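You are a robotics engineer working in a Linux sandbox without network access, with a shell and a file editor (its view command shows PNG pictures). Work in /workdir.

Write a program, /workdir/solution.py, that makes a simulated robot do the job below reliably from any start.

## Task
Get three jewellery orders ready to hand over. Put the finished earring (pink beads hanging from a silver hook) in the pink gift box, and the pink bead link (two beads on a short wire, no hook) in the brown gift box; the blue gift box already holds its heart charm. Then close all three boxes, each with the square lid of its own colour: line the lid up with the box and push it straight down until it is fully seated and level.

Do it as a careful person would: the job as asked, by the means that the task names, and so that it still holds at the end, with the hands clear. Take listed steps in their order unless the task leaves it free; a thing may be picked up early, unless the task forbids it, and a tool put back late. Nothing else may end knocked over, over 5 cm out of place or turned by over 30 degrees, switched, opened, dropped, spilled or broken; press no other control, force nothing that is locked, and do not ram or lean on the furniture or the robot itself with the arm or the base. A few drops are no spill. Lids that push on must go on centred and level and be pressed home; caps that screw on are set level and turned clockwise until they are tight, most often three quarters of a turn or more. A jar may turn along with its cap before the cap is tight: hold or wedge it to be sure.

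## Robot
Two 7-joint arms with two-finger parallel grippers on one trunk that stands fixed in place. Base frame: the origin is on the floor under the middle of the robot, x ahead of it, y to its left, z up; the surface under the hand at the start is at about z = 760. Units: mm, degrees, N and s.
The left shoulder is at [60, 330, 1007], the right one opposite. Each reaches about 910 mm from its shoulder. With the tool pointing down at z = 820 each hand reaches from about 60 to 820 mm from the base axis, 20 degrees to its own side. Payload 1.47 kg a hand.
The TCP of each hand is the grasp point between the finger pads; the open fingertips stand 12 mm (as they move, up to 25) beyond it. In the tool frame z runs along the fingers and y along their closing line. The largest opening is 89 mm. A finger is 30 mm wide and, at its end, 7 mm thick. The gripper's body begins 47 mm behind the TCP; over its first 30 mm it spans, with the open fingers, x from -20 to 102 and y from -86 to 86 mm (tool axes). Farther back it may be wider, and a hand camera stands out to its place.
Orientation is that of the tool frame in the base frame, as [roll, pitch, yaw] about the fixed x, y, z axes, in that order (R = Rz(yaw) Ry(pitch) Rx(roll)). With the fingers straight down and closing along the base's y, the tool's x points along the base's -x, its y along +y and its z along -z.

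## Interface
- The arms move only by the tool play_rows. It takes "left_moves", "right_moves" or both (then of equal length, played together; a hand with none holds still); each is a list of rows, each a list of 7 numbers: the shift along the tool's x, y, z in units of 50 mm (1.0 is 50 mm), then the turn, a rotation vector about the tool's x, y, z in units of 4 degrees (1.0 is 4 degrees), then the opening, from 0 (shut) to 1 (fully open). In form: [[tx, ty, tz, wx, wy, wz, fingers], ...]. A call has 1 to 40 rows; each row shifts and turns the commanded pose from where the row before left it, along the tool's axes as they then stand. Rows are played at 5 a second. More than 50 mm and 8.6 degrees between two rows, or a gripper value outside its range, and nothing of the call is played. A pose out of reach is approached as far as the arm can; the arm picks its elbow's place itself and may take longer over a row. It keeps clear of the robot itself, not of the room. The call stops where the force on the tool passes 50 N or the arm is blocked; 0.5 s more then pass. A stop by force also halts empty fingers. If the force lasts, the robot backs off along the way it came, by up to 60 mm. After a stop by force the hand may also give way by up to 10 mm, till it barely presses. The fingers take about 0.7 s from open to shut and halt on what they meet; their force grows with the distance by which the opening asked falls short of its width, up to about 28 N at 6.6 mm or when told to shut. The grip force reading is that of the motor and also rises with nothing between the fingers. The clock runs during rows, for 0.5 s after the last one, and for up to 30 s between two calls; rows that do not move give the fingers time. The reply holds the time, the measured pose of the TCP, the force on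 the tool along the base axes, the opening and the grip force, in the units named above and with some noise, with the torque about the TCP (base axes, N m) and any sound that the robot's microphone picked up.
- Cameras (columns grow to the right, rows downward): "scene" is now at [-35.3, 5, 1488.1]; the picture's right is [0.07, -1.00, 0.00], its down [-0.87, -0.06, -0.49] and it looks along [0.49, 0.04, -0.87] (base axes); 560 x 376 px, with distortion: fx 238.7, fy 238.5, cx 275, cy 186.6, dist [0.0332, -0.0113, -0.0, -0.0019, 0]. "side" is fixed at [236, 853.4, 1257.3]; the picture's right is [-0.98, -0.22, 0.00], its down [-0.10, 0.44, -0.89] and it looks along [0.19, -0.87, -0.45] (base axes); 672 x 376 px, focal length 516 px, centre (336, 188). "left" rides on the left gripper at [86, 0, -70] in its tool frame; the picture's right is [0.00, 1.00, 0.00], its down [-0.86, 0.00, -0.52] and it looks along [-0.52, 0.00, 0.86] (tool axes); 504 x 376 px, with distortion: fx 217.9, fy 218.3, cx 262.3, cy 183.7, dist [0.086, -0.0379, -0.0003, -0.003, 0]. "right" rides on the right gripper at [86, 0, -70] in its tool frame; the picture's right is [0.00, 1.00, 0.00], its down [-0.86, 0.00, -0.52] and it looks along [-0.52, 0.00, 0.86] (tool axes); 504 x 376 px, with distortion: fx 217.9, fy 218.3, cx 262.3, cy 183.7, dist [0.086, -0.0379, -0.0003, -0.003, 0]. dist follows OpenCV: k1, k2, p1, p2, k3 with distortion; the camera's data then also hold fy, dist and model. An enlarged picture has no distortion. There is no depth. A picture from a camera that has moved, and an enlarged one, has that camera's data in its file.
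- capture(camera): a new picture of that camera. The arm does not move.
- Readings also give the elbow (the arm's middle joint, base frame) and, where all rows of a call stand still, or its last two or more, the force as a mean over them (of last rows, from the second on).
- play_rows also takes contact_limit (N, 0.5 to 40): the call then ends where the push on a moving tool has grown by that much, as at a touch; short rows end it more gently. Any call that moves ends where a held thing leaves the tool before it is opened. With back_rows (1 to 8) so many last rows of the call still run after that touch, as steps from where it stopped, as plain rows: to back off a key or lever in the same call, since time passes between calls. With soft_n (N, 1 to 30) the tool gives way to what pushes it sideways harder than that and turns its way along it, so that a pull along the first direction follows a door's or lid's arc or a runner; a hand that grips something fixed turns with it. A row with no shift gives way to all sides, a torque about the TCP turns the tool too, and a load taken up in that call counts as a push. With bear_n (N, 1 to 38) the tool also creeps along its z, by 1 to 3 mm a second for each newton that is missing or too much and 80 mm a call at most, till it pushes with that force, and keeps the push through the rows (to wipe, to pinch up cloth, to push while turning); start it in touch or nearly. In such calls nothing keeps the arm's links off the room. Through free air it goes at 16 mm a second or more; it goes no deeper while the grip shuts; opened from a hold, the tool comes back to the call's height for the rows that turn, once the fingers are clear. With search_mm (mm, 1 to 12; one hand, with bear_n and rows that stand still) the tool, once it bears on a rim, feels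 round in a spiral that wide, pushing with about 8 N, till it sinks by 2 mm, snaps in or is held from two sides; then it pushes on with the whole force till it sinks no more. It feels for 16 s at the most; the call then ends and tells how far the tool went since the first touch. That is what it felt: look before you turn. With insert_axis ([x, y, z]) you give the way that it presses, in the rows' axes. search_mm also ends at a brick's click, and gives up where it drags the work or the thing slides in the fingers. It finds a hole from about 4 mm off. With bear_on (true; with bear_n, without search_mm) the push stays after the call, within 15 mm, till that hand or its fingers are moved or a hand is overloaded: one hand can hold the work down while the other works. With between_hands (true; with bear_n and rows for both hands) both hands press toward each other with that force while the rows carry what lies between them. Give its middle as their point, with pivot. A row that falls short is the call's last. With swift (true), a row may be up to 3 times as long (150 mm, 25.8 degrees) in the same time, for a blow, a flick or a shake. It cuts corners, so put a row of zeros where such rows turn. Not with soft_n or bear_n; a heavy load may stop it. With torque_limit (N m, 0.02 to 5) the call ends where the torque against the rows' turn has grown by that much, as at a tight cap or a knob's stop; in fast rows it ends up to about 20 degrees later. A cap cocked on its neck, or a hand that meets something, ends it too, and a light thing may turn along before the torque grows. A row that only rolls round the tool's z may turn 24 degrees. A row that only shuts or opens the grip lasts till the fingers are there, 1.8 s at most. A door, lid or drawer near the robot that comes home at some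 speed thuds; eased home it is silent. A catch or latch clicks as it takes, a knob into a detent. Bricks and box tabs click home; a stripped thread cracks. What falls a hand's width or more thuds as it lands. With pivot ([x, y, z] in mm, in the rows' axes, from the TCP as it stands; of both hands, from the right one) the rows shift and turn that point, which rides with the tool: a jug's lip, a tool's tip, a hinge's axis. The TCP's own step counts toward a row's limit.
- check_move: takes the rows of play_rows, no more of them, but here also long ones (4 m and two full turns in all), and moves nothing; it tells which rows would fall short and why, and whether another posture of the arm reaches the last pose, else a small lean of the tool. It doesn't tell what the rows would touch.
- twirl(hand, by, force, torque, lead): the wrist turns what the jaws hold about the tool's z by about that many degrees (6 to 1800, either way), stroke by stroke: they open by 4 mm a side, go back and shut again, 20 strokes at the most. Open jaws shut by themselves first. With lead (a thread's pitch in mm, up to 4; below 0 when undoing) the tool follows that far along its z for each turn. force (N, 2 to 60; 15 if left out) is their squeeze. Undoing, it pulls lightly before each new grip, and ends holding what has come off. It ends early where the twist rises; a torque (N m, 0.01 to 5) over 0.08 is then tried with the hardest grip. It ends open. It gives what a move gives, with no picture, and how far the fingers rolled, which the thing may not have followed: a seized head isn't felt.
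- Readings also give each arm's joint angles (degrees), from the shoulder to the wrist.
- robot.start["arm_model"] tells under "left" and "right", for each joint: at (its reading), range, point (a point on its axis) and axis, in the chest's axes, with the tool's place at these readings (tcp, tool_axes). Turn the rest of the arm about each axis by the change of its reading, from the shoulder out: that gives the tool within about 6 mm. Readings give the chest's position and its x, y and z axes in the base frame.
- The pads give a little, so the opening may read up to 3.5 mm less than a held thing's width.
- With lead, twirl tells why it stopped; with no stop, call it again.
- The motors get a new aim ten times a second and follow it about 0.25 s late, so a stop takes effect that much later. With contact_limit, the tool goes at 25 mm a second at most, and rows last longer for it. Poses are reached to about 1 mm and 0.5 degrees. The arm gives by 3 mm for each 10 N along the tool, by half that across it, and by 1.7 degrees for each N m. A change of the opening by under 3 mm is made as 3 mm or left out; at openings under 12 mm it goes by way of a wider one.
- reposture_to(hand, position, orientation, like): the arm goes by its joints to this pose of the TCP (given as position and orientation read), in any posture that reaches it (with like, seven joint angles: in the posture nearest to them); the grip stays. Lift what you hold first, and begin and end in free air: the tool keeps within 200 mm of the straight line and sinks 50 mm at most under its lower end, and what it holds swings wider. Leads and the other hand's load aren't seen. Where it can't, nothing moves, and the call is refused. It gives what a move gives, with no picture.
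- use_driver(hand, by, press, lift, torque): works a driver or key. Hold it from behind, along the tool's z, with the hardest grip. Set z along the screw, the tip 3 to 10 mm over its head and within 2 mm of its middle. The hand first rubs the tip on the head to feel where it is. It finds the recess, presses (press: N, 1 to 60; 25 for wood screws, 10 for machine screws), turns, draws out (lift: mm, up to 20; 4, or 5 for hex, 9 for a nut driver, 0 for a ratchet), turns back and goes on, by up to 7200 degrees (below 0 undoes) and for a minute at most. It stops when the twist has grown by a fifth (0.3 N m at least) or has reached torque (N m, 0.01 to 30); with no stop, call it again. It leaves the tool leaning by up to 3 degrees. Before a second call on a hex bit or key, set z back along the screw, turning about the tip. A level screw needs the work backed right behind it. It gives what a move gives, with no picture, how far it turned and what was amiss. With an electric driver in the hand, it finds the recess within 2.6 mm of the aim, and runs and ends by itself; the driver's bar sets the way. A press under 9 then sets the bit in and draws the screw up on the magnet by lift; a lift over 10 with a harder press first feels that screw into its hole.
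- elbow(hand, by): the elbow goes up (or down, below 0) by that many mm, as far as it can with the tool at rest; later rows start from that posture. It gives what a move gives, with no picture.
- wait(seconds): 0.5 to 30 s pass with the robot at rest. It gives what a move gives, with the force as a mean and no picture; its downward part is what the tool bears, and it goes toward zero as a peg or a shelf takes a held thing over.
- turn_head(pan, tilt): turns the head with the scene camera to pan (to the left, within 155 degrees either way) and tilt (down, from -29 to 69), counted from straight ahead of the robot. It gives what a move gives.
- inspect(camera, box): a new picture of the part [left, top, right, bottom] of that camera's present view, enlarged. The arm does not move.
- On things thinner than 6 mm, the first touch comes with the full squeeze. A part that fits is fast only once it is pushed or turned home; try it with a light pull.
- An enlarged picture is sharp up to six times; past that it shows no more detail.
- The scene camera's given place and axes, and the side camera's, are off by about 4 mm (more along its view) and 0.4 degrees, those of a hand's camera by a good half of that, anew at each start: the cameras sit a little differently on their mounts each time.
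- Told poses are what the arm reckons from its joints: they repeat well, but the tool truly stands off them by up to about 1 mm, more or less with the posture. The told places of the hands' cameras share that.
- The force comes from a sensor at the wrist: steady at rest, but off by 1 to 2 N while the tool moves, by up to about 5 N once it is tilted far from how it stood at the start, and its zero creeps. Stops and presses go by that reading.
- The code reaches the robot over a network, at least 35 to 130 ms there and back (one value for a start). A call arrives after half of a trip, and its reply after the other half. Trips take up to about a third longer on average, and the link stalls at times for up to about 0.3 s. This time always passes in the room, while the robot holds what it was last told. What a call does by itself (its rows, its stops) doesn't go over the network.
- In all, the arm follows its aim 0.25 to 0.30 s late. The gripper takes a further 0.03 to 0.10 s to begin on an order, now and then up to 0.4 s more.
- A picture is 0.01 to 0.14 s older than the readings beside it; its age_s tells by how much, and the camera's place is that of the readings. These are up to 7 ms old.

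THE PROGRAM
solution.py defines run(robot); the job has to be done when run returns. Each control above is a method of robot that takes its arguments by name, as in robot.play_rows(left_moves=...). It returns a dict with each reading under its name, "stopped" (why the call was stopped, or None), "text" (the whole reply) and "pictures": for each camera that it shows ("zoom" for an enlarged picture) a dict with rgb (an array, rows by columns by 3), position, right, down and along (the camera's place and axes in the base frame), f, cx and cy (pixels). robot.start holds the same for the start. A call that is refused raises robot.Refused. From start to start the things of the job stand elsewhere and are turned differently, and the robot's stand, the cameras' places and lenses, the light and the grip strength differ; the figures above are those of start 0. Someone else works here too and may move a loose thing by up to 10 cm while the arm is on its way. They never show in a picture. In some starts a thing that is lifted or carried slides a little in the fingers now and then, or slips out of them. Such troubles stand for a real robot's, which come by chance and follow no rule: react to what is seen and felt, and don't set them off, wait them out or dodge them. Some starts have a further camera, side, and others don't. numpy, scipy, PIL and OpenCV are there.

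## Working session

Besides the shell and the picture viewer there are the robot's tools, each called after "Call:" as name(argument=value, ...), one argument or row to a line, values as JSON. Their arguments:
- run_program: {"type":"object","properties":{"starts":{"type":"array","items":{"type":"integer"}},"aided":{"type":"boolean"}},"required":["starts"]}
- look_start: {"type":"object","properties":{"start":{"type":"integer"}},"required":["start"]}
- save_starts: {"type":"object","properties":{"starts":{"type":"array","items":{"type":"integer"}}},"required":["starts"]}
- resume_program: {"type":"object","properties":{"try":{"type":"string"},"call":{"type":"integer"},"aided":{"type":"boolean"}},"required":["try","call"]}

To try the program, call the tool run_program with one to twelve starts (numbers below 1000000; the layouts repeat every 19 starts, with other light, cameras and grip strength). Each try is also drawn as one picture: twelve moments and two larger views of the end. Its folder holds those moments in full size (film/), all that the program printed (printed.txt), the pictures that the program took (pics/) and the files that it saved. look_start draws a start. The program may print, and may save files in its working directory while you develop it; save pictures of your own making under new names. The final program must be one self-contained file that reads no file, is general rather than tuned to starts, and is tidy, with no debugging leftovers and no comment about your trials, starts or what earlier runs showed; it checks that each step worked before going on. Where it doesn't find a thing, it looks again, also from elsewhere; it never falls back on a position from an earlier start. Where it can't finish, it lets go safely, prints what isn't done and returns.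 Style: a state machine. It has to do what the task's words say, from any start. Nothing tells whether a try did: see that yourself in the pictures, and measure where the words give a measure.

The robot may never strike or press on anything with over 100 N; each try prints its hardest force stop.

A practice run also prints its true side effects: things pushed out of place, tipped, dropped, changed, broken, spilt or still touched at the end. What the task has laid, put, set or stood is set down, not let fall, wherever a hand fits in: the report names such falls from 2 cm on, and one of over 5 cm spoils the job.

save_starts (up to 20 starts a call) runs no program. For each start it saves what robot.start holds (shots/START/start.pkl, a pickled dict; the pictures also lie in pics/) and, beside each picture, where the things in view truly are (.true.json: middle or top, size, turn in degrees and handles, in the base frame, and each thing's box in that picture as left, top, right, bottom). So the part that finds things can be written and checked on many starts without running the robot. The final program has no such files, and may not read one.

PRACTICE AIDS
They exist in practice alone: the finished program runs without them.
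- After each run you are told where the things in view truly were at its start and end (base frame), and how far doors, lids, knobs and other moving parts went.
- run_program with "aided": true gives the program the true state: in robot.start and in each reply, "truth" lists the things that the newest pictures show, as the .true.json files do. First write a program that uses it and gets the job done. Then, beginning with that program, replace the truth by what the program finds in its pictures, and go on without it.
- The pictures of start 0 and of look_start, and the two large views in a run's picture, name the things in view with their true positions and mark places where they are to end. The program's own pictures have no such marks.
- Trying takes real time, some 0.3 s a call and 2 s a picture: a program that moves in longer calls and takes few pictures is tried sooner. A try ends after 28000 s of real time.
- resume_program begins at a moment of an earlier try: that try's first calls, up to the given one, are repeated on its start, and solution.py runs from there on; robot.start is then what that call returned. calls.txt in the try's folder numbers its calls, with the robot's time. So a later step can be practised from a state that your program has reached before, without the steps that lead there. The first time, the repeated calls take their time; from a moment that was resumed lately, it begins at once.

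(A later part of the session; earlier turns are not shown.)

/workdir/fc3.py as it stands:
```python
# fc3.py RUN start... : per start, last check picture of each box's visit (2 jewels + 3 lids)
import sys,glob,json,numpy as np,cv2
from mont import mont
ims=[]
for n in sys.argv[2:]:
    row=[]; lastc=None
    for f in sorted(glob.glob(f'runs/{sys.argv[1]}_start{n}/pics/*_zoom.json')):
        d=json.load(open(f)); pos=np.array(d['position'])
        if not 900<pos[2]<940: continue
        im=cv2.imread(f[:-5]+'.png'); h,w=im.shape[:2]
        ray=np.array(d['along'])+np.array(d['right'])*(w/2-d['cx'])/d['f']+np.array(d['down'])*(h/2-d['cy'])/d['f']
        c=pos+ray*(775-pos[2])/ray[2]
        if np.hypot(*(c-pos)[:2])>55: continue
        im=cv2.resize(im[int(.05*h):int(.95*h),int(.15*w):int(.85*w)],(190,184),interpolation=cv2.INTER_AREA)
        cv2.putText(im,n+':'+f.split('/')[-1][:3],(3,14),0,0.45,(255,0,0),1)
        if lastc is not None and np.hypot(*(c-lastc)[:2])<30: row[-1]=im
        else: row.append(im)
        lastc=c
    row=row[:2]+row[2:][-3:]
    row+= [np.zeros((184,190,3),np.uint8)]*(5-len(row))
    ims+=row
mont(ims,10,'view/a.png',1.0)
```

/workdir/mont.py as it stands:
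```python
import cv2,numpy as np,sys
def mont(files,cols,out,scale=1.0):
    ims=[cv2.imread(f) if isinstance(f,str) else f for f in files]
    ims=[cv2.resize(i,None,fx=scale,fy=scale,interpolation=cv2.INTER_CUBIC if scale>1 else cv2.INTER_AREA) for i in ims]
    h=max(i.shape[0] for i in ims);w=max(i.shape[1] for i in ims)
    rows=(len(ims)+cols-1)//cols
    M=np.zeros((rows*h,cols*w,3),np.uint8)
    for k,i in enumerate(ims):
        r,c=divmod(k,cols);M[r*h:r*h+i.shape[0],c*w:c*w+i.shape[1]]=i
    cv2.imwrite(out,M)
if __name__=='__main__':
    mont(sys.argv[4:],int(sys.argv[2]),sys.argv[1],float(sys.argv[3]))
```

Call:
run_program(
  starts=[215,216,217,218,219,220,221,222,223,224,225,226],
)

```text
start 215: the program ran to its end; ended at 235 s after 170 calls; force stops 0; side effects: none; picture: runs/062_start215/film.png
truly, at the start (base frame, mm): bead link middle [554.0, 69.0, 763.0], turned 76.0 degrees; gift box middle [374.0, 157.0, 773.0], turned 135.0 degrees; gift box middle [676.0, 6.0, 773.0], turned -82.0 degrees; gift box lid middle [512.0, -77.0, 766.0], turned -122.0 degrees; gift box lid middle [341.0, -187.0, 766.0], turned 71.0 degrees; gift box lid middle [510.0, 314.0, 766.0], turned -26.0 degrees; gift box middle [480.0, 110.0, 773.0], turned -90.0 degrees; heart charm middle [489.0, 110.0, 762.0], turned -90.0 degrees; round-nose pliers handle middle [582.0, -55.0, 766.0], turned to -0.0 degrees (shut 0.0, open 15.0); round-nose pliers middle [607.0, -52.0, 766.0], turned -90.0 degrees; sorting dish middle [650.0, -200.0, 772.0], turned -90.0 degrees; bead drop middle [468.0, -404.0, 763.0], turned to -60.6 degrees (shut -125.0, open 125.0); steel bangle middle [700.0, -285.0, 762.0], turned -90.0 degrees; sorting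 dish middle [630.0, 380.0, 772.0], turned -90.0 degrees; brass bangle middle [670.0, -370.0, 762.0], turned -90.0 degrees; heart charm middle [800.0, -122.0, 770.0], turned 20.0 degrees
truly, at the end (base frame, mm): gift box middle [375.0, 157.0, 773.0], turned 135.0 degrees; gift box middle [677.0, 8.0, 773.0], turned -82.0 degrees; gift box lid middle [677.0, 8.0, 781.0], turned 98.0 degrees; gift box lid middle [374.0, 157.0, 781.0], turned 45.0 degrees; gift box lid middle [481.0, 108.0, 781.0], turned -90.0 degrees; gift box middle [481.0, 108.0, 773.0], turned -90.0 degrees; kitchen scale tare button middle [574.0, 615.0, 779.0], slid to -0.0 (shut 0.0, open 2.0); sponge middle [630.0, -480.0, 776.0]
truly, parts that move: round-nose pliers handle turns from 0 (shut) to 15 (open) degrees: -0 at the start, -0 to -0 on the way, -0 at the end; bead drop turns from -125 (shut) to 125 (open) degrees: -60.6 at the start, -60.6 to -17.7 on the way, -39 at the end; kitchen scale tare button slides from 0 (shut) to 2 (open) mm: -0 at the start, -0 to -0 on the way, -0 at the end; flat-nose pliers handle turns from 0 (shut) to 24 (open) degrees: -0 at the start, -0 to -0 on the way, -0 at the end; hook eye turns from 0 (shut) to 70 (open) degrees: -0 at the start, -0 to -0 on the way, -0 at the end; hook eye turns from 0 (shut) to 70 (open) degrees: -0 at the start, -0 to -0 on the way, -0 at the end; hook eye turns from 0 (shut) to 70 (open) degrees: -0 at the start, -0 to -0 on the way, -0 at the end; hook eye turns from 0 (shut) to 70 (open) degrees: -0 at the start, -0 to -0 on the way, -0 at the end
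Both pieces are packed and all three boxes are closed.

start 216: the program ran to its end; ended at 218 s after 159 calls; force stops 0; side effects: none; picture: runs/062_start216/film.png
truly, at the start (base frame, mm): gift box middle [433.0, -281.0, 773.0], turned 170.0 degrees; gift box middle [578.0, -257.0, 773.0], turned -131.0 degrees; gift box lid middle [504.0, -387.0, 766.0], turned 135.0 degrees; gift box lid middle [540.0, -138.0, 766.0], turned -66.0 degrees; gift box lid middle [560.0, 251.0, 766.0], turned 34.0 degrees; gift box middle [530.0, 110.0, 773.0], turned -90.0 degrees; heart charm middle [539.0, 110.0, 762.0], turned -90.0 degrees; round-nose pliers handle middle [632.0, -55.0, 766.0], turned to -0.0 degrees (shut 0.0, open 15.0); round-nose pliers middle [657.0, -52.0, 766.0], turned -90.0 degrees; sorting dish middle [680.0, 380.0, 772.0], turned -90.0 degrees; sorting dish middle [700.0, -200.0, 772.0], turned -90.0 degrees
truly, at the end (base frame, mm): gift box middle [433.0, -280.0, 773.0], turned 171.0 degrees; gift box middle [579.0, -257.0, 773.0], turned -131.0 degrees; gift box lid middle [579.0, -257.0, 781.0], turned -131.0 degrees; gift box lid middle [434.0, -281.0, 781.0], turned -99.0 degrees; gift box lid middle [531.0, 110.0, 781.0], turned -1.0 degrees; gift box middle [531.0, 109.0, 773.0], turned -90.0 degrees; kitchen scale tare button middle [624.0, 615.0, 779.0], slid to -0.0 (shut 0.0, open 2.0)
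truly, parts that move: round-nose pliers handle turns from 0 (shut) to 15 (open) degrees: -0 at the start, -0 to -0 on the way, -0 at the end; kitchen scale tare button slides from 0 (shut) to 2 (open) mm: -0 at the start, -0 to -0 on the way, -0 at the end; flat-nose pliers handle turns from 0 (shut) to 24 (open) degrees: -0 at the start, -0 to -0 on the way, -0 at the end; cleaner time key slides from 0 (shut) to 2 (open) mm: -0 at the start, -0 to -0 on the way, -0 at the end; cleaner start key slides from 0 (shut) to 2 (open) mm: -0 at the start, -0 to -0 on the way, -0 at the end; bead drop turns from -125 (shut) to 125 (open) degrees: -43.9 at the start, -52.4 to -43.8 on the way, -52.4 at the end
Both pieces are packed and all three boxes are closed.

start 217: the program ran to its end; ended at 225 s after 165 calls; force stops 0; side effects: none; picture: runs/062_start217/film.png
truly, at the start (base frame, mm): bead link middle [709.0, 261.0, 763.0], turned -119.0 degrees; gift box middle [514.0, -100.0, 773.0], turned -87.0 degrees; gift box middle [611.0, -122.0, 773.0], turned -20.0 degrees; gift box lid middle [575.0, -401.0, 766.0], turned 58.0 degrees; gift box lid middle [542.0, -269.0, 766.0], turned -177.0 degrees; gift box lid middle [505.0, 181.0, 766.0], turned 118.0 degrees; gift box middle [580.0, 60.0, 773.0], turned -90.0 degrees; heart charm middle [589.0, 60.0, 762.0], turned -90.0 degrees; sorting dish middle [750.0, -250.0, 772.0], turned -90.0 degrees; sponge middle [730.0, -530.0, 776.0]; brass bangle middle [770.0, -420.0, 762.0], turned -90.0 degrees; steel bangle middle [800.0, -335.0, 762.0], turned -90.0 degrees; round-nose pliers handle middle [682.0, -105.0, 766.0], turned to -0.0 degrees (shut 0.0, open 15.0); round-nose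 pliers middle [707.0, -102.0, 766.0], turned -90.0 degrees
truly, at the end (base frame, mm): bead link middle [513.0, -100.0, 765.0], turned 92.0 degrees; gift box middle [513.0, -98.0, 773.0], turned -87.0 degrees; gift box middle [612.0, -122.0, 773.0], turned -19.0 degrees; gift box lid middle [613.0, -122.0, 781.0], turned 71.0 degrees; gift box lid middle [514.0, -99.0, 781.0], turned -87.0 degrees; gift box lid middle [580.0, 60.0, 781.0], turned 90.0 degrees; gift box middle [580.0, 60.0, 773.0], turned -90.0 degrees
truly, parts that move: round-nose pliers handle turns from 0 (shut) to 15 (open) degrees: -0 at the start, -0 to -0 on the way, -0 at the end; bead drop turns from -125 (shut) to 125 (open) degrees: -60.6 at the start, -69 to -15.6 on the way, -39.4 at the end; cleaner time key slides from 0 (shut) to 2 (open) mm: -0 at the start, -0 to -0 on the way, -0 at the end; cleaner start key slides from 0 (shut) to 2 (open) mm: -0 at the start, -0 to -0 on the way, -0 at the end; top drawer unit drawer slides from 0 (shut) to 455 (open) mm: 0 at the start, 0 to 0 on the way, 0 at the end; flat-nose pliers handle turns from 0 (shut) to 24 (open) degrees: -0 at the start, -0 to -0 on the way, -0 at the end; kitchen scale tare button slides from 0 (shut) to 2 (open) mm: -0 at the start, -0 to -0 on the way, -0 at the end; pin end turns from 0 (shut) to 85 (open) degrees: -0 at the start, -0 to -0 on the way, -0 at the end
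Both pieces are packed and all three boxes are closed.

start 218: the program ran to its end; ended at 236 s after 170 calls; force stops 0; side effects: none; picture: runs/062_start218/film.png
truly, at the start (base frame, mm): gift box middle [483.0, -109.0, 773.0], turned 165.0 degrees; gift box middle [475.0, 80.0, 773.0], turned -61.0 degrees; gift box lid middle [634.0, -26.0, 766.0], turned -11.0 degrees; gift box lid middle [472.0, -212.0, 766.0], turned -105.0 degrees; gift box lid middle [613.0, 420.0, 766.0], turned 3.0 degrees; gift box middle [580.0, 110.0, 773.0], turned -90.0 degrees; heart charm middle [589.0, 110.0, 762.0], turned -90.0 degrees; round-nose pliers handle middle [682.0, -55.0, 766.0], turned to -0.0 degrees (shut 0.0, open 15.0); round-nose pliers middle [707.0, -52.0, 766.0], turned -90.0 degrees; sorting dish middle [750.0, -200.0, 772.0], turned -90.0 degrees
truly, at the end (base frame, mm): gift box middle [484.0, -110.0, 773.0], turned 165.0 degrees; gift box middle [476.0, 80.0, 773.0], turned -61.0 degrees; gift box lid middle [476.0, 81.0, 781.0], turned 29.0 degrees; gift box lid middle [484.0, -109.0, 781.0], turned -105.0 degrees; gift box lid middle [580.0, 109.0, 781.0], turned -90.0 degrees; gift box middle [580.0, 110.0, 773.0], turned -90.0 degrees
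truly, parts that move: round-nose pliers handle turns from 0 (shut) to 15 (open) degrees: -0 at the start, -0 to -0 on the way, -0 at the end; cleaner time key slides from 0 (shut) to 2 (open) mm: -0 at the start, -0 to -0 on the way, -0 at the end; top drawer unit drawer slides from 0 (shut) to 455 (open) mm: 0 at the start, 0 to 0 on the way, 0 at the end; bead drop turns from -125 (shut) to 125 (open) degrees: -60.6 at the start, -60.6 to -14.2 on the way, -41.6 at the end; flat-nose pliers handle turns from 0 (shut) to 24 (open) degrees: -0 at the start, -0 to -0 on the way, -0 at the end; kitchen scale tare button slides from 0 (shut) to 2 (open) mm: -0 at the start, -0 to -0 on the way, -0 at the end
brown: the lid slid in the fingers
Both pieces are packed and all three boxes are closed.

start 219: the program ran to its end; ended at 226 s after 165 calls; force stops 0; side effects: none; picture: runs/062_start219/film.png
truly, at the start (base frame, mm): gift box middle [484.0, -112.0, 773.0], turned -79.0 degrees; gift box middle [376.0, 160.0, 773.0], turned -160.0 degrees; gift box lid middle [521.0, -258.0, 766.0], turned 85.0 degrees; gift box lid middle [446.0, 44.0, 766.0], turned -121.0 degrees; gift box lid middle [362.0, 341.0, 766.0], turned 118.0 degrees; gift box middle [480.0, 160.0, 773.0], turned -90.0 degrees; heart charm middle [489.0, 160.0, 762.0], turned -90.0 degrees; sorting dish middle [630.0, 430.0, 772.0], turned -90.0 degrees; sorting dish middle [650.0, -150.0, 772.0], turned -90.0 degrees; round-nose pliers handle middle [582.0, -5.0, 766.0], turned to -0.0 degrees (shut 0.0, open 15.0); round-nose pliers middle [607.0, -2.0, 766.0], turned -90.0 degrees; steel bangle middle [700.0, -235.0, 762.0], turned -90.0 degrees; brass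 bangle middle [670.0, -320.0, 762.0], turned -90.0 degrees; sorting dish middle [710.0, 520.0, 772.0], turned -90.0 degrees; sponge middle [630.0, -430.0, 776.0]
truly, at the end (base frame, mm): gift box middle [485.0, -111.0, 773.0], turned -78.0 degrees; gift box middle [375.0, 159.0, 773.0], turned -160.0 degrees; gift box lid middle [375.0, 159.0, 781.0], turned -160.0 degrees; gift box lid middle [485.0, -111.0, 781.0], turned -169.0 degrees; gift box lid middle [480.0, 159.0, 781.0], turned 90.0 degrees; gift box middle [480.0, 159.0, 773.0], turned -90.0 degrees; kitchen scale tare button middle [574.0, 665.0, 779.0], slid to -0.0 (shut 0.0, open 2.0); sponge middle [630.0, -430.0, 776.0]; sorting dish middle [630.0, 430.0, 772.0], turned -90.0 degrees; water jug middle [680.0, -575.0, 832.0], turned -70.0 degrees
truly, parts that move: round-nose pliers handle turns from 0 (shut) to 15 (open) degrees: -0 at the start, -0 to -0 on the way, -0 at the end; kitchen scale tare button slides from 0 (shut) to 2 (open) mm: -0 at the start, -0 to -0 on the way, -0 at the end; bead drop turns from -125 (shut) to 125 (open) degrees: -60.6 at the start, -71.5 to -14.5 on the way, -44.3 at the end; cleaner lid turns from 0 (shut) to 100 (open) degrees: -0 at the start, -0 to -0 on the way, -0 at the end; flat-nose pliers handle turns from 0 (shut) to 24 (open) degrees: -0 at the start, -0 to -0 on the way, -0 at the end; hook eye turns from 0 (shut) to 70 (open) degrees: -0 at the start, -0 to -0 on the way, -0 at the end; hook eye turns from 0 (shut) to 70 (open) degrees: -0 at the start, -0 to -0 on the way, -0 at the end; hook eye turns from 0 (shut) to 70 (open) degrees: -0 at the start, -0 to -0 on the way, -0 at the end
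Both pieces are packed and all three boxes are closed.

start 220: the program ran to its end; ended at 285 s after 211 calls; force stops 0; side effects: none; picture: runs/062_start220/film.png
truly, at the start (base frame, mm): gift box middle [356.0, -111.0, 773.0], turned 22.0 degrees; gift box middle [473.0, -60.0, 773.0], turned -84.0 degrees; gift box lid middle [480.0, -372.0, 766.0], turned -113.0 degrees; gift box lid middle [347.0, -237.0, 766.0], turned 131.0 degrees; gift box lid middle [575.0, 484.0, 766.0], turned -17.0 degrees; gift box middle [480.0, 110.0, 773.0], turned -90.0 degrees; kitchen scale tare button middle [574.0, 615.0, 779.0], slid to -0.0 (shut 0.0, open 2.0); kitchen scale middle [660.0, 670.0, 769.0], turned -90.0 degrees; round-nose pliers handle middle [582.0, -55.0, 766.0], turned to -0.0 degrees (shut 0.0, open 15.0); sorting dish middle [650.0, -200.0, 772.0], turned -90.0 degrees; round-nose pliers middle [607.0, -52.0, 766.0], turned -90.0 degrees; sorting dish middle [710.0, 470.0, 772.0], turned -90.0 degrees; sorting dish middle [630.0, 380.0, 772.0], turned -90.0 degrees; steel bangle middle [700.0, -285.0, 762.0], turned -90.0 degrees; brass bangle middle [670.0, -370.0, 762.0], turned -90.0 degrees; teardrop pendant mould middle [800.0, 580.0, 764.0], turned -90.0 degrees
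truly, at the end (base frame, mm): gift box middle [358.0, -109.0, 773.0], turned 22.0 degrees; gift box middle [474.0, -61.0, 773.0], turned -84.0 degrees; gift box lid middle [474.0, -61.0, 781.0], turned 6.0 degrees; gift box lid middle [358.0, -109.0, 781.0], turned -158.0 degrees; gift box lid middle [480.0, 109.0, 781.0], turned -90.0 degrees; gift box middle [481.0, 109.0, 773.0], turned -90.0 degrees; kitchen scale tare button middle [574.0, 615.0, 779.0], slid to -0.0 (shut 0.0, open 2.0); sponge middle [630.0, -480.0, 776.0]
truly, parts that move: kitchen scale tare button slides from 0 (shut) to 2 (open) mm: -0 at the start, -0 to -0 on the way, -0 at the end; round-nose pliers handle turns from 0 (shut) to 15 (open) degrees: -0 at the start, -0 to -0 on the way, -0 at the end; bead drop turns from -125 (shut) to 125 (open) degrees: -60.6 at the start, -60.6 to 78.9 on the way, -20.2 at the end; flat-nose pliers handle turns from 0 (shut) to 24 (open) degrees: -0 at the start, -0 to -0 on the way, -0 at the end; hook eye turns from 0 (shut) to 70 (open) degrees: -0 at the start, -0 to -0 on the way, -0 at the end; hook eye turns from 0 (shut) to 70 (open) degrees: -0 at the start, -0 to -0 on the way, -0 at the end; hook eye turns from 0 (shut) to 70 (open) degrees: -0 at the start, -0 to -0 on the way, -0 at the end; hook eye turns from 0 (shut) to 70 (open) degrees: -0 at the start, -0 to -0 on the way, -0 at the end
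earring: the fingers did not close on the beads
pink: the lid caught on the rim
pink: the lid caught on the rim
Both pieces are packed and all three boxes are closed.

start 221: the program ran to its end; ended at 245 s after 187 calls; force stops 0; side effects: none; picture: runs/062_start221/film.png
truly, at the start (base frame, mm): gift box middle [452.0, 15.0, 773.0], turned 161.0 degrees; gift box middle [623.0, 34.0, 773.0], turned 118.0 degrees; gift box lid middle [684.0, -315.0, 766.0], turned -121.0 degrees; gift box lid middle [487.0, -287.0, 766.0], turned -166.0 degrees; gift box lid middle [542.0, 495.0, 766.0], turned -19.0 degrees; gift box middle [580.0, 160.0, 773.0], turned -90.0 degrees; round-nose pliers handle middle [682.0, -5.0, 766.0], turned to -0.0 degrees (shut 0.0, open 15.0); round-nose pliers middle [707.0, -2.0, 766.0], turned -90.0 degrees; sorting dish middle [750.0, -150.0, 772.0], turned -90.0 degrees; kitchen scale tare button middle [674.0, 665.0, 779.0], slid to -0.0 (shut 0.0, open 2.0); heart charm middle [589.0, 160.0, 762.0], turned -90.0 degrees
truly, at the end (base frame, mm): gift box middle [452.0, 16.0, 773.0], turned 161.0 degrees; gift box middle [623.0, 34.0, 773.0], turned 119.0 degrees; gift box lid middle [623.0, 34.0, 781.0], turned -62.0 degrees; gift box lid middle [451.0, 16.0, 781.0], turned -109.0 degrees; gift box lid middle [581.0, 159.0, 781.0], turned 0.0 degrees; gift box middle [581.0, 159.0, 773.0], turned -90.0 degrees
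truly, parts that move: round-nose pliers handle turns from 0 (shut) to 15 (open) degrees: -0 at the start, -0 to -0 on the way, -0 at the end; kitchen scale tare button slides from 0 (shut) to 2 (open) mm: -0 at the start, -0 to -0 on the way, -0 at the end; flat-nose pliers handle turns from 0 (shut) to 24 (open) degrees: -0 at the start, -0 to -0 on the way, -0 at the end; bead drop turns from -125 (shut) to 125 (open) degrees: -60.6 at the start, -60.6 to -11.6 on the way, -38.2 at the end; cleaner time key slides from 0 (shut) to 2 (open) mm: -0 at the start, -0 to -0 on the way, -0 at the end; cleaner start key slides from 0 (shut) to 2 (open) mm: -0 at the start, -0 to -0 on the way, -0 at the end; top drawer unit drawer slides from 0 (shut) to 455 (open) mm: 0 at the start, 0 to 0 on the way, 0 at the end
Both pieces are packed and all three boxes are closed.

start 222: the program ran to its end; ended at 230 s after 177 calls; force stops 0; side effects: none; picture: runs/062_start222/film.png
truly, at the start (base frame, mm): gift box middle [389.0, 26.0, 773.0], turned -91.0 degrees; gift box middle [493.0, -4.0, 773.0], turned 80.0 degrees; gift box lid middle [535.0, -248.0, 766.0], turned -6.0 degrees; gift box lid middle [384.0, -107.0, 766.0], turned 162.0 degrees; gift box lid middle [373.0, 312.0, 766.0], turned -153.0 degrees; gift box middle [480.0, 110.0, 773.0], turned -90.0 degrees; heart charm middle [489.0, 110.0, 762.0], turned -90.0 degrees; round-nose pliers handle middle [582.0, -55.0, 766.0], turned to -0.0 degrees (shut 0.0, open 15.0); round-nose pliers middle [607.0, -51.0, 766.0], turned -90.0 degrees; sorting dish middle [650.0, -200.0, 772.0], turned -90.0 degrees
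truly, at the end (base frame, mm): gift box middle [390.0, 27.0, 773.0], turned -91.0 degrees; gift box middle [492.0, -4.0, 773.0], turned 80.0 degrees; gift box lid middle [492.0, -3.0, 781.0], turned 80.0 degrees; gift box lid middle [390.0, 28.0, 781.0], turned 179.0 degrees; gift box lid middle [480.0, 109.0, 781.0], turned 180.0 degrees; gift box middle [480.0, 109.0, 773.0], turned -90.0 degrees; kitchen scale tare button middle [574.0, 615.0, 779.0], slid to -0.0 (shut 0.0, open 2.0); sponge middle [630.0, -480.0, 776.0]
truly, parts that move: round-nose pliers handle turns from 0 (shut) to 15 (open) degrees: -0 at the start, -0 to -0 on the way, -0 at the end; kitchen scale tare button slides from 0 (shut) to 2 (open) mm: -0 at the start, -0 to -0 on the way, -0 at the end; cleaner time key slides from 0 (shut) to 2 (open) mm: -0 at the start, -0 to -0 on the way, -0 at the end; bead drop turns from -125 (shut) to 125 (open) degrees: -60.6 at the start, -60.6 to -12.9 on the way, -41.4 at the end; flat-nose pliers handle turns from 0 (shut) to 24 (open) degrees: -0 at the start, -0 to -0 on the way, -0 at the end
pink: the fingers did not get down beside the lid
Both pieces are packed and all three boxes are closed.

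start 223: the program ran to its end; ended at 236 s after 178 calls; force stops 0; side effects: none; picture: runs/062_start223/film.png
truly, at the start (base frame, mm): gift box middle [418.0, -70.0, 773.0], turned 109.0 degrees; bead earring middle [370.0, -352.0, 761.0], turned 174.0 degrees; gift box middle [376.0, 97.0, 773.0], turned 22.0 degrees; gift box lid middle [552.0, -292.0, 766.0], turned 107.0 degrees; gift box lid middle [530.0, -147.0, 766.0], turned -163.0 degrees; gift box lid middle [434.0, 456.0, 766.0], turned -85.0 degrees; gift box middle [480.0, 110.0, 773.0], turned -90.0 degrees; heart charm middle [489.0, 110.0, 762.0], turned -90.0 degrees; round-nose pliers handle middle [582.0, -55.0, 766.0], turned to -0.0 degrees (shut 0.0, open 15.0); round-nose pliers middle [607.0, -52.0, 766.0], turned -90.0 degrees; sorting dish middle [650.0, -200.0, 772.0], turned -90.0 degrees; bead drop middle [369.0, -336.0, 763.0], turned to -60.6 degrees (shut -125.0, open 125.0); sorting dish middle [630.0, 380.0, 772.0], turned -90.0 degrees; steel bangle middle [700.0, -285.0, 762.0], turned -90.0 degrees; brass bangle middle [670.0, -370.0, 762.0], turned -90.0 degrees
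truly, at the end (base frame, mm): gift box middle [419.0, -69.0, 773.0], turned 108.0 degrees; gift box middle [377.0, 98.0, 773.0], turned 22.0 degrees; gift box lid middle [376.0, 98.0, 781.0], turned -158.0 degrees; gift box lid middle [419.0, -68.0, 781.0], turned -162.0 degrees; gift box lid middle [481.0, 110.0, 781.0], turned 180.0 degrees; gift box middle [481.0, 110.0, 773.0], turned -90.0 degrees; kitchen scale tare button middle [574.0, 615.0, 779.0], slid to -0.0 (shut 0.0, open 2.0); sponge middle [630.0, -480.0, 776.0]
truly, parts that move: round-nose pliers handle turns from 0 (shut) to 15 (open) degrees: -0 at the start, -0 to -0 on the way, -0 at the end; bead drop turns from -125 (shut) to 125 (open) degrees: -60.6 at the start, -60.6 to -13.5 on the way, -37 at the end; kitchen scale tare button slides from 0 (shut) to 2 (open) mm: -0 at the start, -0 to -0 on the way, -0 at the end; flat-nose pliers handle turns from 0 (shut) to 24 (open) degrees: -0 at the start, -0 to -0 on the way, -0 at the end; pin end turns from 0 (shut) to 85 (open) degrees: -0 at the start, -0 to -0 on the way, -0 at the end; pin end turns from 0 (shut) to 85 (open) degrees: -0 at the start, -0 to -0 on the way, -0 at the end; pin end turns from 0 (shut) to 85 (open) degrees: -0 at the start, -0 to -0 on the way, -0 at the end; pin end turns from 0 (shut) to 85 (open) degrees: -0 at the start, -0 to -0 on the way, -0 at the end
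pink: the lid caught on the rim
Both pieces are packed and all three boxes are closed.

start 224: the program ran to its end; ended at 238 s after 166 calls; force stops 0; side effects: none; picture: runs/062_start224/film.png
truly, at the start (base frame, mm): gift box middle [409.0, 47.0, 773.0], turned 35.0 degrees; gift box middle [583.0, -32.0, 773.0], turned 160.0 degrees; gift box lid middle [585.0, -344.0, 766.0], turned -160.0 degrees; gift box lid middle [413.0, -100.0, 766.0], turned -172.0 degrees; gift box lid middle [475.0, 233.0, 766.0], turned -133.0 degrees; gift box middle [530.0, 110.0, 773.0], turned -90.0 degrees; round-nose pliers handle middle [632.0, -55.0, 766.0], turned to -0.0 degrees (shut 0.0, open 15.0); round-nose pliers middle [657.0, -52.0, 766.0], turned -90.0 degrees; sorting dish middle [700.0, -200.0, 772.0], turned -90.0 degrees; heart charm middle [539.0, 110.0, 762.0], turned -90.0 degrees; kitchen scale tare button middle [624.0, 615.0, 779.0], slid to -0.0 (shut 0.0, open 2.0); steel bangle middle [750.0, -285.0, 762.0], turned -90.0 degrees
truly, at the end (base frame, mm): gift box middle [409.0, 48.0, 773.0], turned 35.0 degrees; gift box middle [579.0, -34.0, 773.0], turned 160.0 degrees; gift box lid middle [580.0, -33.0, 781.0], turned -110.0 degrees; gift box lid middle [409.0, 48.0, 781.0], turned 125.0 degrees; gift box lid middle [531.0, 109.0, 781.0], turned 180.0 degrees; gift box middle [531.0, 110.0, 773.0], turned -90.0 degrees; kitchen scale tare button middle [624.0, 615.0, 779.0], slid to -0.0 (shut 0.0, open 2.0)
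truly, parts that move: round-nose pliers handle turns from 0 (shut) to 15 (open) degrees: -0 at the start, -0 to -0 on the way, -0 at the end; kitchen scale tare button slides from 0 (shut) to 2 (open) mm: -0 at the start, -0 to -0 on the way, -0 at the end; flat-nose pliers handle turns from 0 (shut) to 24 (open) degrees: -0 at the start, -0 to -0 on the way, -0 at the end; bead drop turns from -125 (shut) to 125 (open) degrees: -60.6 at the start, -60.6 to -27.8 on the way, -27.9 at the end; resin lamp key slides from 0 (shut) to 2 (open) mm: -0 at the start, -0 to -0 on the way, -0 at the end
Both pieces are packed and all three boxes are closed.

start 225: the program ran to its end; ended at 313 s after 224 calls; force stops 0; side effects: none; picture: runs/062_start225/film.png
truly, at the start (base frame, mm): bead link middle [573.0, 27.0, 763.0], turned 69.0 degrees; gift box middle [269.0, 164.0, 773.0], turned 174.0 degrees; gift box middle [253.0, 57.0, 773.0], turned 113.0 degrees; gift box lid middle [329.0, -269.0, 766.0], turned -12.0 degrees; gift box lid middle [343.0, -167.0, 766.0], turned 175.0 degrees; gift box lid middle [422.0, 306.0, 766.0], turned -180.0 degrees; gift box middle [380.0, 160.0, 773.0], turned -90.0 degrees; heart charm middle [389.0, 160.0, 762.0], turned -90.0 degrees; sorting dish middle [550.0, -150.0, 772.0], turned -90.0 degrees; sorting dish middle [530.0, 430.0, 772.0], turned -90.0 degrees; round-nose pliers handle middle [482.0, -5.0, 766.0], turned to -0.0 degrees (shut 0.0, open 15.0); steel bangle middle [600.0, -235.0, 762.0], turned -90.0 degrees; round-nose pliers middle [507.0, -2.0, 766.0], turned -90.0 degrees; brass bangle middle [570.0, -320.0, 762.0], turned -90.0 degrees; flat-nose pliers handle middle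 [684.0, 75.0, 764.0], turned to -0.0 degrees (shut 0.0, open 24.0); bead tub lid middle [751.0, 242.0, 764.0], turned -90.0 degrees
truly, at the end (base frame, mm): bead link middle [267.0, 163.0, 765.0], turned -96.0 degrees; gift box middle [270.0, 163.0, 773.0], turned 174.0 degrees; gift box middle [255.0, 57.0, 773.0], turned 113.0 degrees; gift box lid middle [255.0, 57.0, 781.0], turned 113.0 degrees; gift box lid middle [270.0, 164.0, 781.0], turned -96.0 degrees; gift box lid middle [381.0, 159.0, 781.0], turned 90.0 degrees; gift box middle [381.0, 159.0, 773.0], turned -90.0 degrees; water jug middle [580.0, -575.0, 832.0], turned -70.0 degrees; kitchen scale tare button middle [474.0, 665.0, 779.0], slid to -0.0 (shut 0.0, open 2.0); sponge middle [530.0, -430.0, 776.0]; sorting dish middle [530.0, 430.0, 772.0], turned -90.0 degrees; sorting dish middle [610.0, 520.0, 772.0], turned -90.0 degrees; brass bangle middle [570.0, -320.0, 762.0], turned -90.0 degrees; kitchen scale middle [560.0, 720.0, 769.0], turned -90.0 degrees
truly, parts that move: round-nose pliers handle turns from 0 (shut) to 15 (open) degrees: -0 at the start, -0 to -0 on the way, -0 at the end; flat-nose pliers handle turns from 0 (shut) to 24 (open) degrees: -0 at the start, -0 to -0 on the way, -0 at the end; kitchen scale tare button slides from 0 (shut) to 2 (open) mm: -0 at the start, -0 to -0 on the way, -0 at the end; bead drop turns from -125 (shut) to 125 (open) degrees: -60.6 at the start, -81.8 to -17.7 on the way, -44.1 at the end; phone side button slides from 0 (shut) to 1 (open) mm: -0 at the start, -0 to -0 on the way, -0 at the end; hook eye turns from 0 (shut) to 70 (open) degrees: -0 at the start, -0 to -0 on the way, -0 at the end
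pink: the lid is not seated
pink: the lid is not seated
pink: the lid is not seated
blue: the lid caught on the rim
Both pieces are packed and all three boxes are closed.

start 226: the program ran to its end; ended at 230 s after 168 calls; force stops 0; side effects: none; picture: runs/062_start226/film.png
truly, at the start (base frame, mm): bead link middle [526.0, 210.0, 763.0], turned -75.0 degrees; gift box middle [377.0, -22.0, 773.0], turned -164.0 degrees; gift box middle [386.0, 106.0, 773.0], turned -160.0 degrees; gift box lid middle [511.0, -161.0, 766.0], turned 150.0 degrees; gift box lid middle [369.0, -228.0, 766.0], turned 72.0 degrees; gift box lid middle [408.0, 376.0, 766.0], turned 119.0 degrees; gift box middle [480.0, 110.0, 773.0], turned -90.0 degrees; heart charm middle [489.0, 110.0, 762.0], turned -90.0 degrees; round-nose pliers handle middle [582.0, -55.0, 766.0], turned to -0.0 degrees (shut 0.0, open 15.0); sorting dish middle [650.0, -200.0, 772.0], turned -90.0 degrees; round-nose pliers middle [607.0, -52.0, 766.0], turned -90.0 degrees; sorting dish middle [630.0, 380.0, 772.0], turned -90.0 degrees; steel bangle middle [700.0, -285.0, 762.0], turned -90.0 degrees; brass bangle middle [670.0, -370.0, 762.0], turned -90.0 degrees
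truly, at the end (base frame, mm): gift box middle [378.0, -22.0, 773.0], turned -164.0 degrees; gift box middle [386.0, 105.0, 773.0], turned -160.0 degrees; gift box lid middle [386.0, 105.0, 781.0], turned -160.0 degrees; gift box lid middle [378.0, -23.0, 781.0], turned -164.0 degrees; gift box lid middle [480.0, 108.0, 781.0], turned 90.0 degrees; gift box middle [479.0, 109.0, 773.0], turned -90.0 degrees; kitchen scale tare button middle [574.0, 615.0, 779.0], slid to -0.0 (shut 0.0, open 2.0); sponge middle [630.0, -480.0, 776.0]
truly, parts that move: round-nose pliers handle turns from 0 (shut) to 15 (open) degrees: -0 at the start, -0 to -0 on the way, -0 at the end; kitchen scale tare button slides from 0 (shut) to 2 (open) mm: -0 at the start, -0 to -0 on the way, -0 at the end; bead drop turns from -125 (shut) to 125 (open) degrees: -60.6 at the start, -69.6 to -13.5 on the way, -43.7 at the end; cleaner time key slides from 0 (shut) to 2 (open) mm: -0 at the start, -0 to -0 on the way, -0 at the end; flat-nose pliers handle turns from 0 (shut) to 24 (open) degrees: -0 at the start, -0 to -0 on the way, -0 at the end
Both pieces are packed and all three boxes are closed.
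```

```bash
cd /workdir; python3 fc3.py 062 215 216 217 218 219 220 221 222 223 224 225 226; cat runs/06[12]_start*/printed.txt | sed 's/^[a-z]*: //' | sort | uniq -c
```

```text
     24 Both pieces are packed and all three boxes are closed.
      2 the fingers did not close on the beads
      1 the fingers did not close on the lid alone
      1 the fingers did not get down beside the lid
     13 the lid caught on the rim
      3 the lid is not seated
      3 the lid slid in the fingers
```

View /workdir/view/a.png

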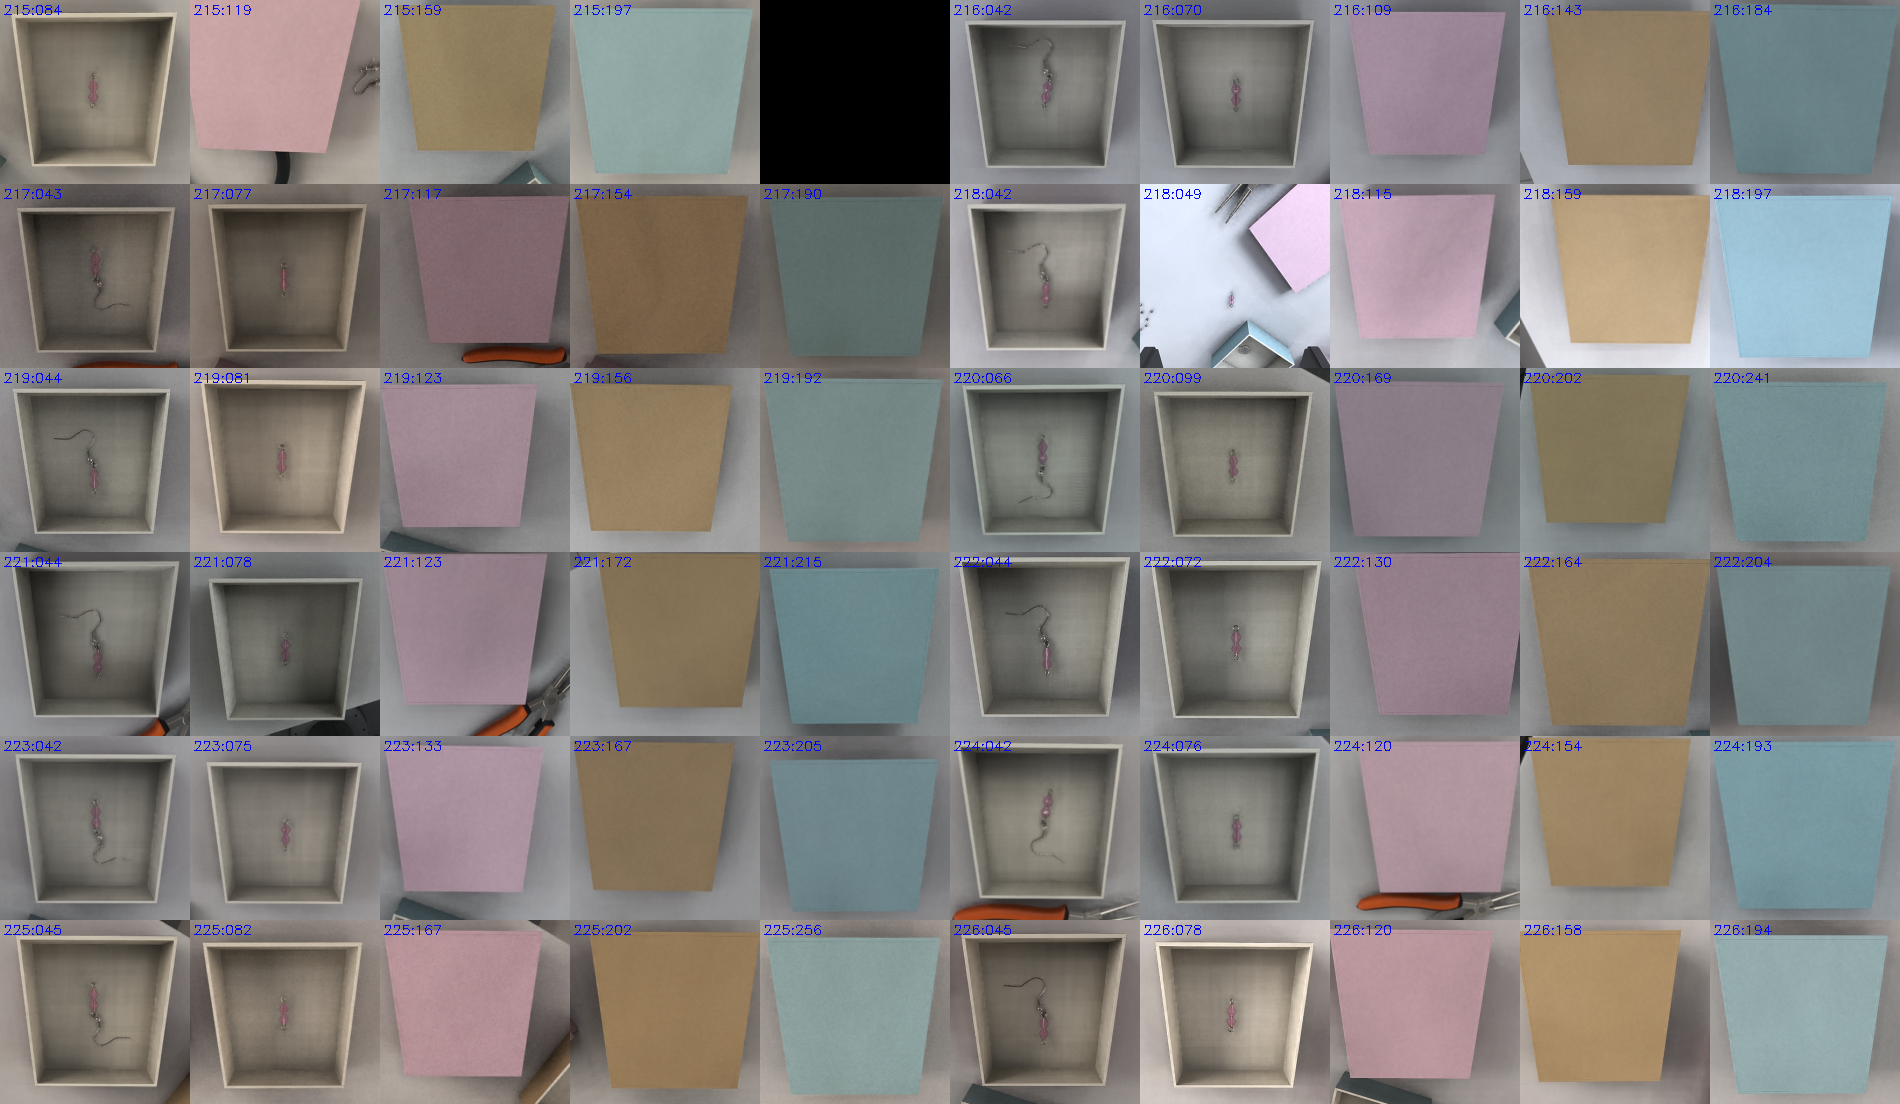

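```bash
cd /workdir && sed -n 110,185p vision.py; grep -n "def is_seated" -A8 vision.py; grep -n "def fit_lid" -B22 -A52 vision.py
```

```text
def log_light(rgb):
    return np.log(rgb.mean(-1) + 4.0)


def likeness(hue, colour):
    """From 0 to 1: how much a hue looks like the card of this colour."""
    size = np.linalg.norm(HUES[colour])
    axis = HUES[colour] / size
    along = hue @ axis / size
    across = np.abs(hue @ np.array([-axis[1], axis[0]])) / size
    return (np.clip(along, 0, 1) * np.clip(2.0 - across / 0.35, 0, 1)
            * np.clip(3.5 - along, 0, 1)).astype(np.float32)


def told_camera(picture):
    axes = np.column_stack([picture["right"], picture["down"], picture["along"]])
    return Pose(np.array(picture["position"], float), Rotation.from_matrix(axes))


class View:
    """A picture without distortion, together with its camera."""

    def __init__(self, picture, camera=None, known_grey=None):
        camera = camera or told_camera(picture)
        self.rgb = picture["rgb"].astype(np.float32)
        self.origin, self.axes = camera.p, camera.r.as_matrix().T
        self.f = picture["f"]
        self.centre = np.array([picture["cx"], picture["cy"]]) - 0.5
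        self.clear = self.rgb.max(-1) > 0
        self.known_grey = known_grey

    @staticmethod
    def stitched(pictures):
        """One wide view out of several enlargements from the same camera pose."""
        f = pictures[0]["f"]
        boxes = [(np.array([[0, 0], p["rgb"].shape[1::-1]]) - [p["cx"], p["cy"]]) * f / p["f"]
                 for p in pictures]
        low, high = np.min(boxes, (0, 1)), np.max(boxes, (0, 1))
        size = tuple(int(n) for n in high - low)
        total = np.zeros(size[::-1] + (4,), np.float32)
        for p, box in zip(pictures, boxes):
            scale = f / p["f"]
            to_wide = np.column_stack([scale * np.eye(2), box[0] - low + (scale - 1) / 2])
            inside = np.pad(np.ones(np.subtract(p["rgb"].shape[:2], 4), np.uint8), 2)
            weight = cv2.distanceTransform(inside, cv2.DIST_L1, 3)[..., None]
            total += cv2.warpAffine(np.dstack([p["rgb"] * weight, weight]), to_wide, size)
        rgb = total[..., :3] / np.maximum(total[..., 3:], 1e-6)
        return View({**pictures[0], "rgb": rgb, "cx": -low[0], "cy": -low[1]})

    def depth(self, points):
        return (points - self.origin) @ self.axes[2]

    def project(self, points):
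        local = (points - self.origin) @ self.axes.T
        return self.f * local[..., :2] / np.maximum(local[..., 2:], 1e-3) + self.centre

    def sample(self, pixels):
        return cv2.remap(self.rgb, pixels.astype(np.float32), None, cv2.INTER_LINEAR,
                         borderMode=cv2.BORDER_REPLICATE)

    def shows(self, pixels):
        col, row = np.moveaxis(np.round(np.clip(pixels, -1, 1e5)).astype(int), -1, 0)
        rows, cols = self.clear.shape
        inside = (col >= 0) & (col < cols) & (row >= 0) & (row < rows)
        return inside & self.clear[np.clip(row, 0, rows - 1), np.clip(col, 0, cols - 1)]

    def without(self, *solids):
        """The same view, blind where these convex solids stand in the way."""
        view = object.__new__(View)
        mask = self.clear.astype(np.uint8)
        for corners in solids:
            outline = np.clip(self.project(corners), -1e4, 1e4).astype(np.int32)
            cv2.fillConvexPoly(mask, cv2.convexHull(outline), 0)
        view.__dict__.update(self.__dict__, clear=mask > 0)
447:def is_seated(lid, seat):
448-    return abs(lid.p[2] - seat) < 1.5 and lid.tilt < 1.5
449-
450-
451-# ------------------------------------------------------------------- jewellery
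452-@dataclass
453-class Jewel:
454-    """A pair of beads. Its x axis runs along the wire, toward the hook if there is one."""
455-    pose: Pose
356-            for n in SIDES]
357-
358-
359-def lid_outline(pose, view, width):
360-    """The silhouette: the lower edge of each side in view, else its upper edge."""
361-    edges = []
362-    shown = [faces_camera(pose, view, n, LID_HALF) for n in SIDES]
363-    for i, n in enumerate(SIDES):
364-        along = SIDES[(i + 1) % 4]
365-        middle = LID_HALF * n - LID_HEIGHT * UP * shown[i]
366-        edges.append((middle - (LID_HALF - 1) * along, middle + (LID_HALF - 1) * along, n))
367-        if shown[i] != shown[(i + 1) % 4]:
368-            corner = LID_HALF * (n + along)
369-            edges.append((corner, corner - LID_HEIGHT * UP, along if shown[i] else n))
370-    return np.array(edges) * [1, width / (2 * LID_HALF), 1]
371-
372-
373-def fit_box(view, pose, free):
374-    rough = fit_edges(view, pose, rim_outline, light_line, (3.5, 2.1), FLAT)
375-    return fit_edges(view, rough.pose, rim_outline, light_line, (2.5, 1.5, 0.8), free)
376-
377-
378:def fit_lid(view, pose, colour, free, width=2 * LID_HALF):
379-    """Fit a lid; between the fingers it is narrower than it is long."""
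380-    rough = fit_edges(view, pose, partial(lid_outline, width=width), colour_edge(view, colour),
381-                      (6.0, 3.6, 2.0), free)
382-    if view.f / view.depth(rough.pose.p) < 1.5:
383-        return rough
384-    return refit_lid(view, rough.pose, free, width)
385-
386-
387-def refit_lid(view, pose, free, width):
388-    """The fine part of the fit, for a lid whose place is known to a millimetre."""
389-    return fit_edges(view, pose, partial(lid_outline, width=width), any_edge, (1.0, 0.7), free)
390-
391-
392-# -------------------------------------------------------------- boxes and lids
393-def colours_at(view, points):
394-    """How much these points look like each colour of card; None if they are not in view."""
395-    pixels = view.project(points)
396-    pixels = pixels[view.shows(pixels)]
397-    if len(pixels) < 20:
398-        return None
399-    hue = log_hue(view.sample(pixels[None])[0]) - view.grey
400-    return {colour: float(likeness(hue, colour).mean()) for colour in HUES}
401-
402-
403-def find_boxes(view, low, high, close, expected=()):
404-    """The open boxes in a part of the bench, the clearest first, as (colour, pose).
405-
406-    The colour is None where the view shows none of the outer walls. A close
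407-    view also tells the height, and has to match better.
408-    """
409-    plan = Plan(view, low, high, RIM, 1.25)
410-    detail = np.clip(plan.light - cv2.GaussianBlur(plan.light, (0, 0), 2.5), -0.05, 0.05) / 0.05
411-    bands = ((29.5, 32.5, -0.7), (33.0, 35.5, 1.0), (36.0, 38.5, -0.3))
412-    free, least = (LEVEL, 0.8) if close else (FLAT, 0.6)
413-    ranked = []
414-    for guess in (*expected, *plan.squares(detail, bands, 3, 0.25, 8)):
415-        fit = fit_box(view, guess, free)
416-        box, eye = fit.pose, view.origin[2] - RIM
417-        if fit.share < least or fit.length < 110 or abs(box.p[2] - RIM) > 6:
418-            continue
419-        spots = [BOX_HALF * n + a * np.cross(UP, n) - d * UP for n in SIDES
420-                 if faces_camera(box, view, n, BOX_HALF + 0.2 * eye)
421-                 for a in np.linspace(-30, 30, 21) for d in (7, 11, 15, 19)]
422-        walls = colours_at(view, box.apply(spots)) if spots else None
423-        if walls is None:
424-            ranked.append((fit.share + 0.25, None, box))
425-        elif max(walls.values()) > 0.3:
426-            colour = max(walls, key=walls.get)
427-            ranked.append((fit.share + 0.3 * walls[colour], colour, box))
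428-    return [entry[1:] for entry in sorted(ranked, key=lambda entry: -entry[0])]
429-
430-
```

```bash
cd /workdir && python3 - <<'E'
import glob,cv2,numpy as np
from mont import mont
ims=[]
for n,lo,hi in ((215,42,52),(218,68,78),(225,108,168)):
    for f in sorted(glob.glob(f'runs/062_start{n}/pics/*_zoom.png')):
        k=int(f.split('/')[-1][:3])
        if lo<=k<=hi:
            im=cv2.resize(cv2.imread(f),(250,187),interpolation=cv2.INTER_AREA); cv2.putText(im,f'{n}:{k}',(3,14),0,0.45,(255,0,0),1); ims.append(im)
mont(ims,6,'view/a.png',1.0); print(len(ims))
E
```

```text
16
```

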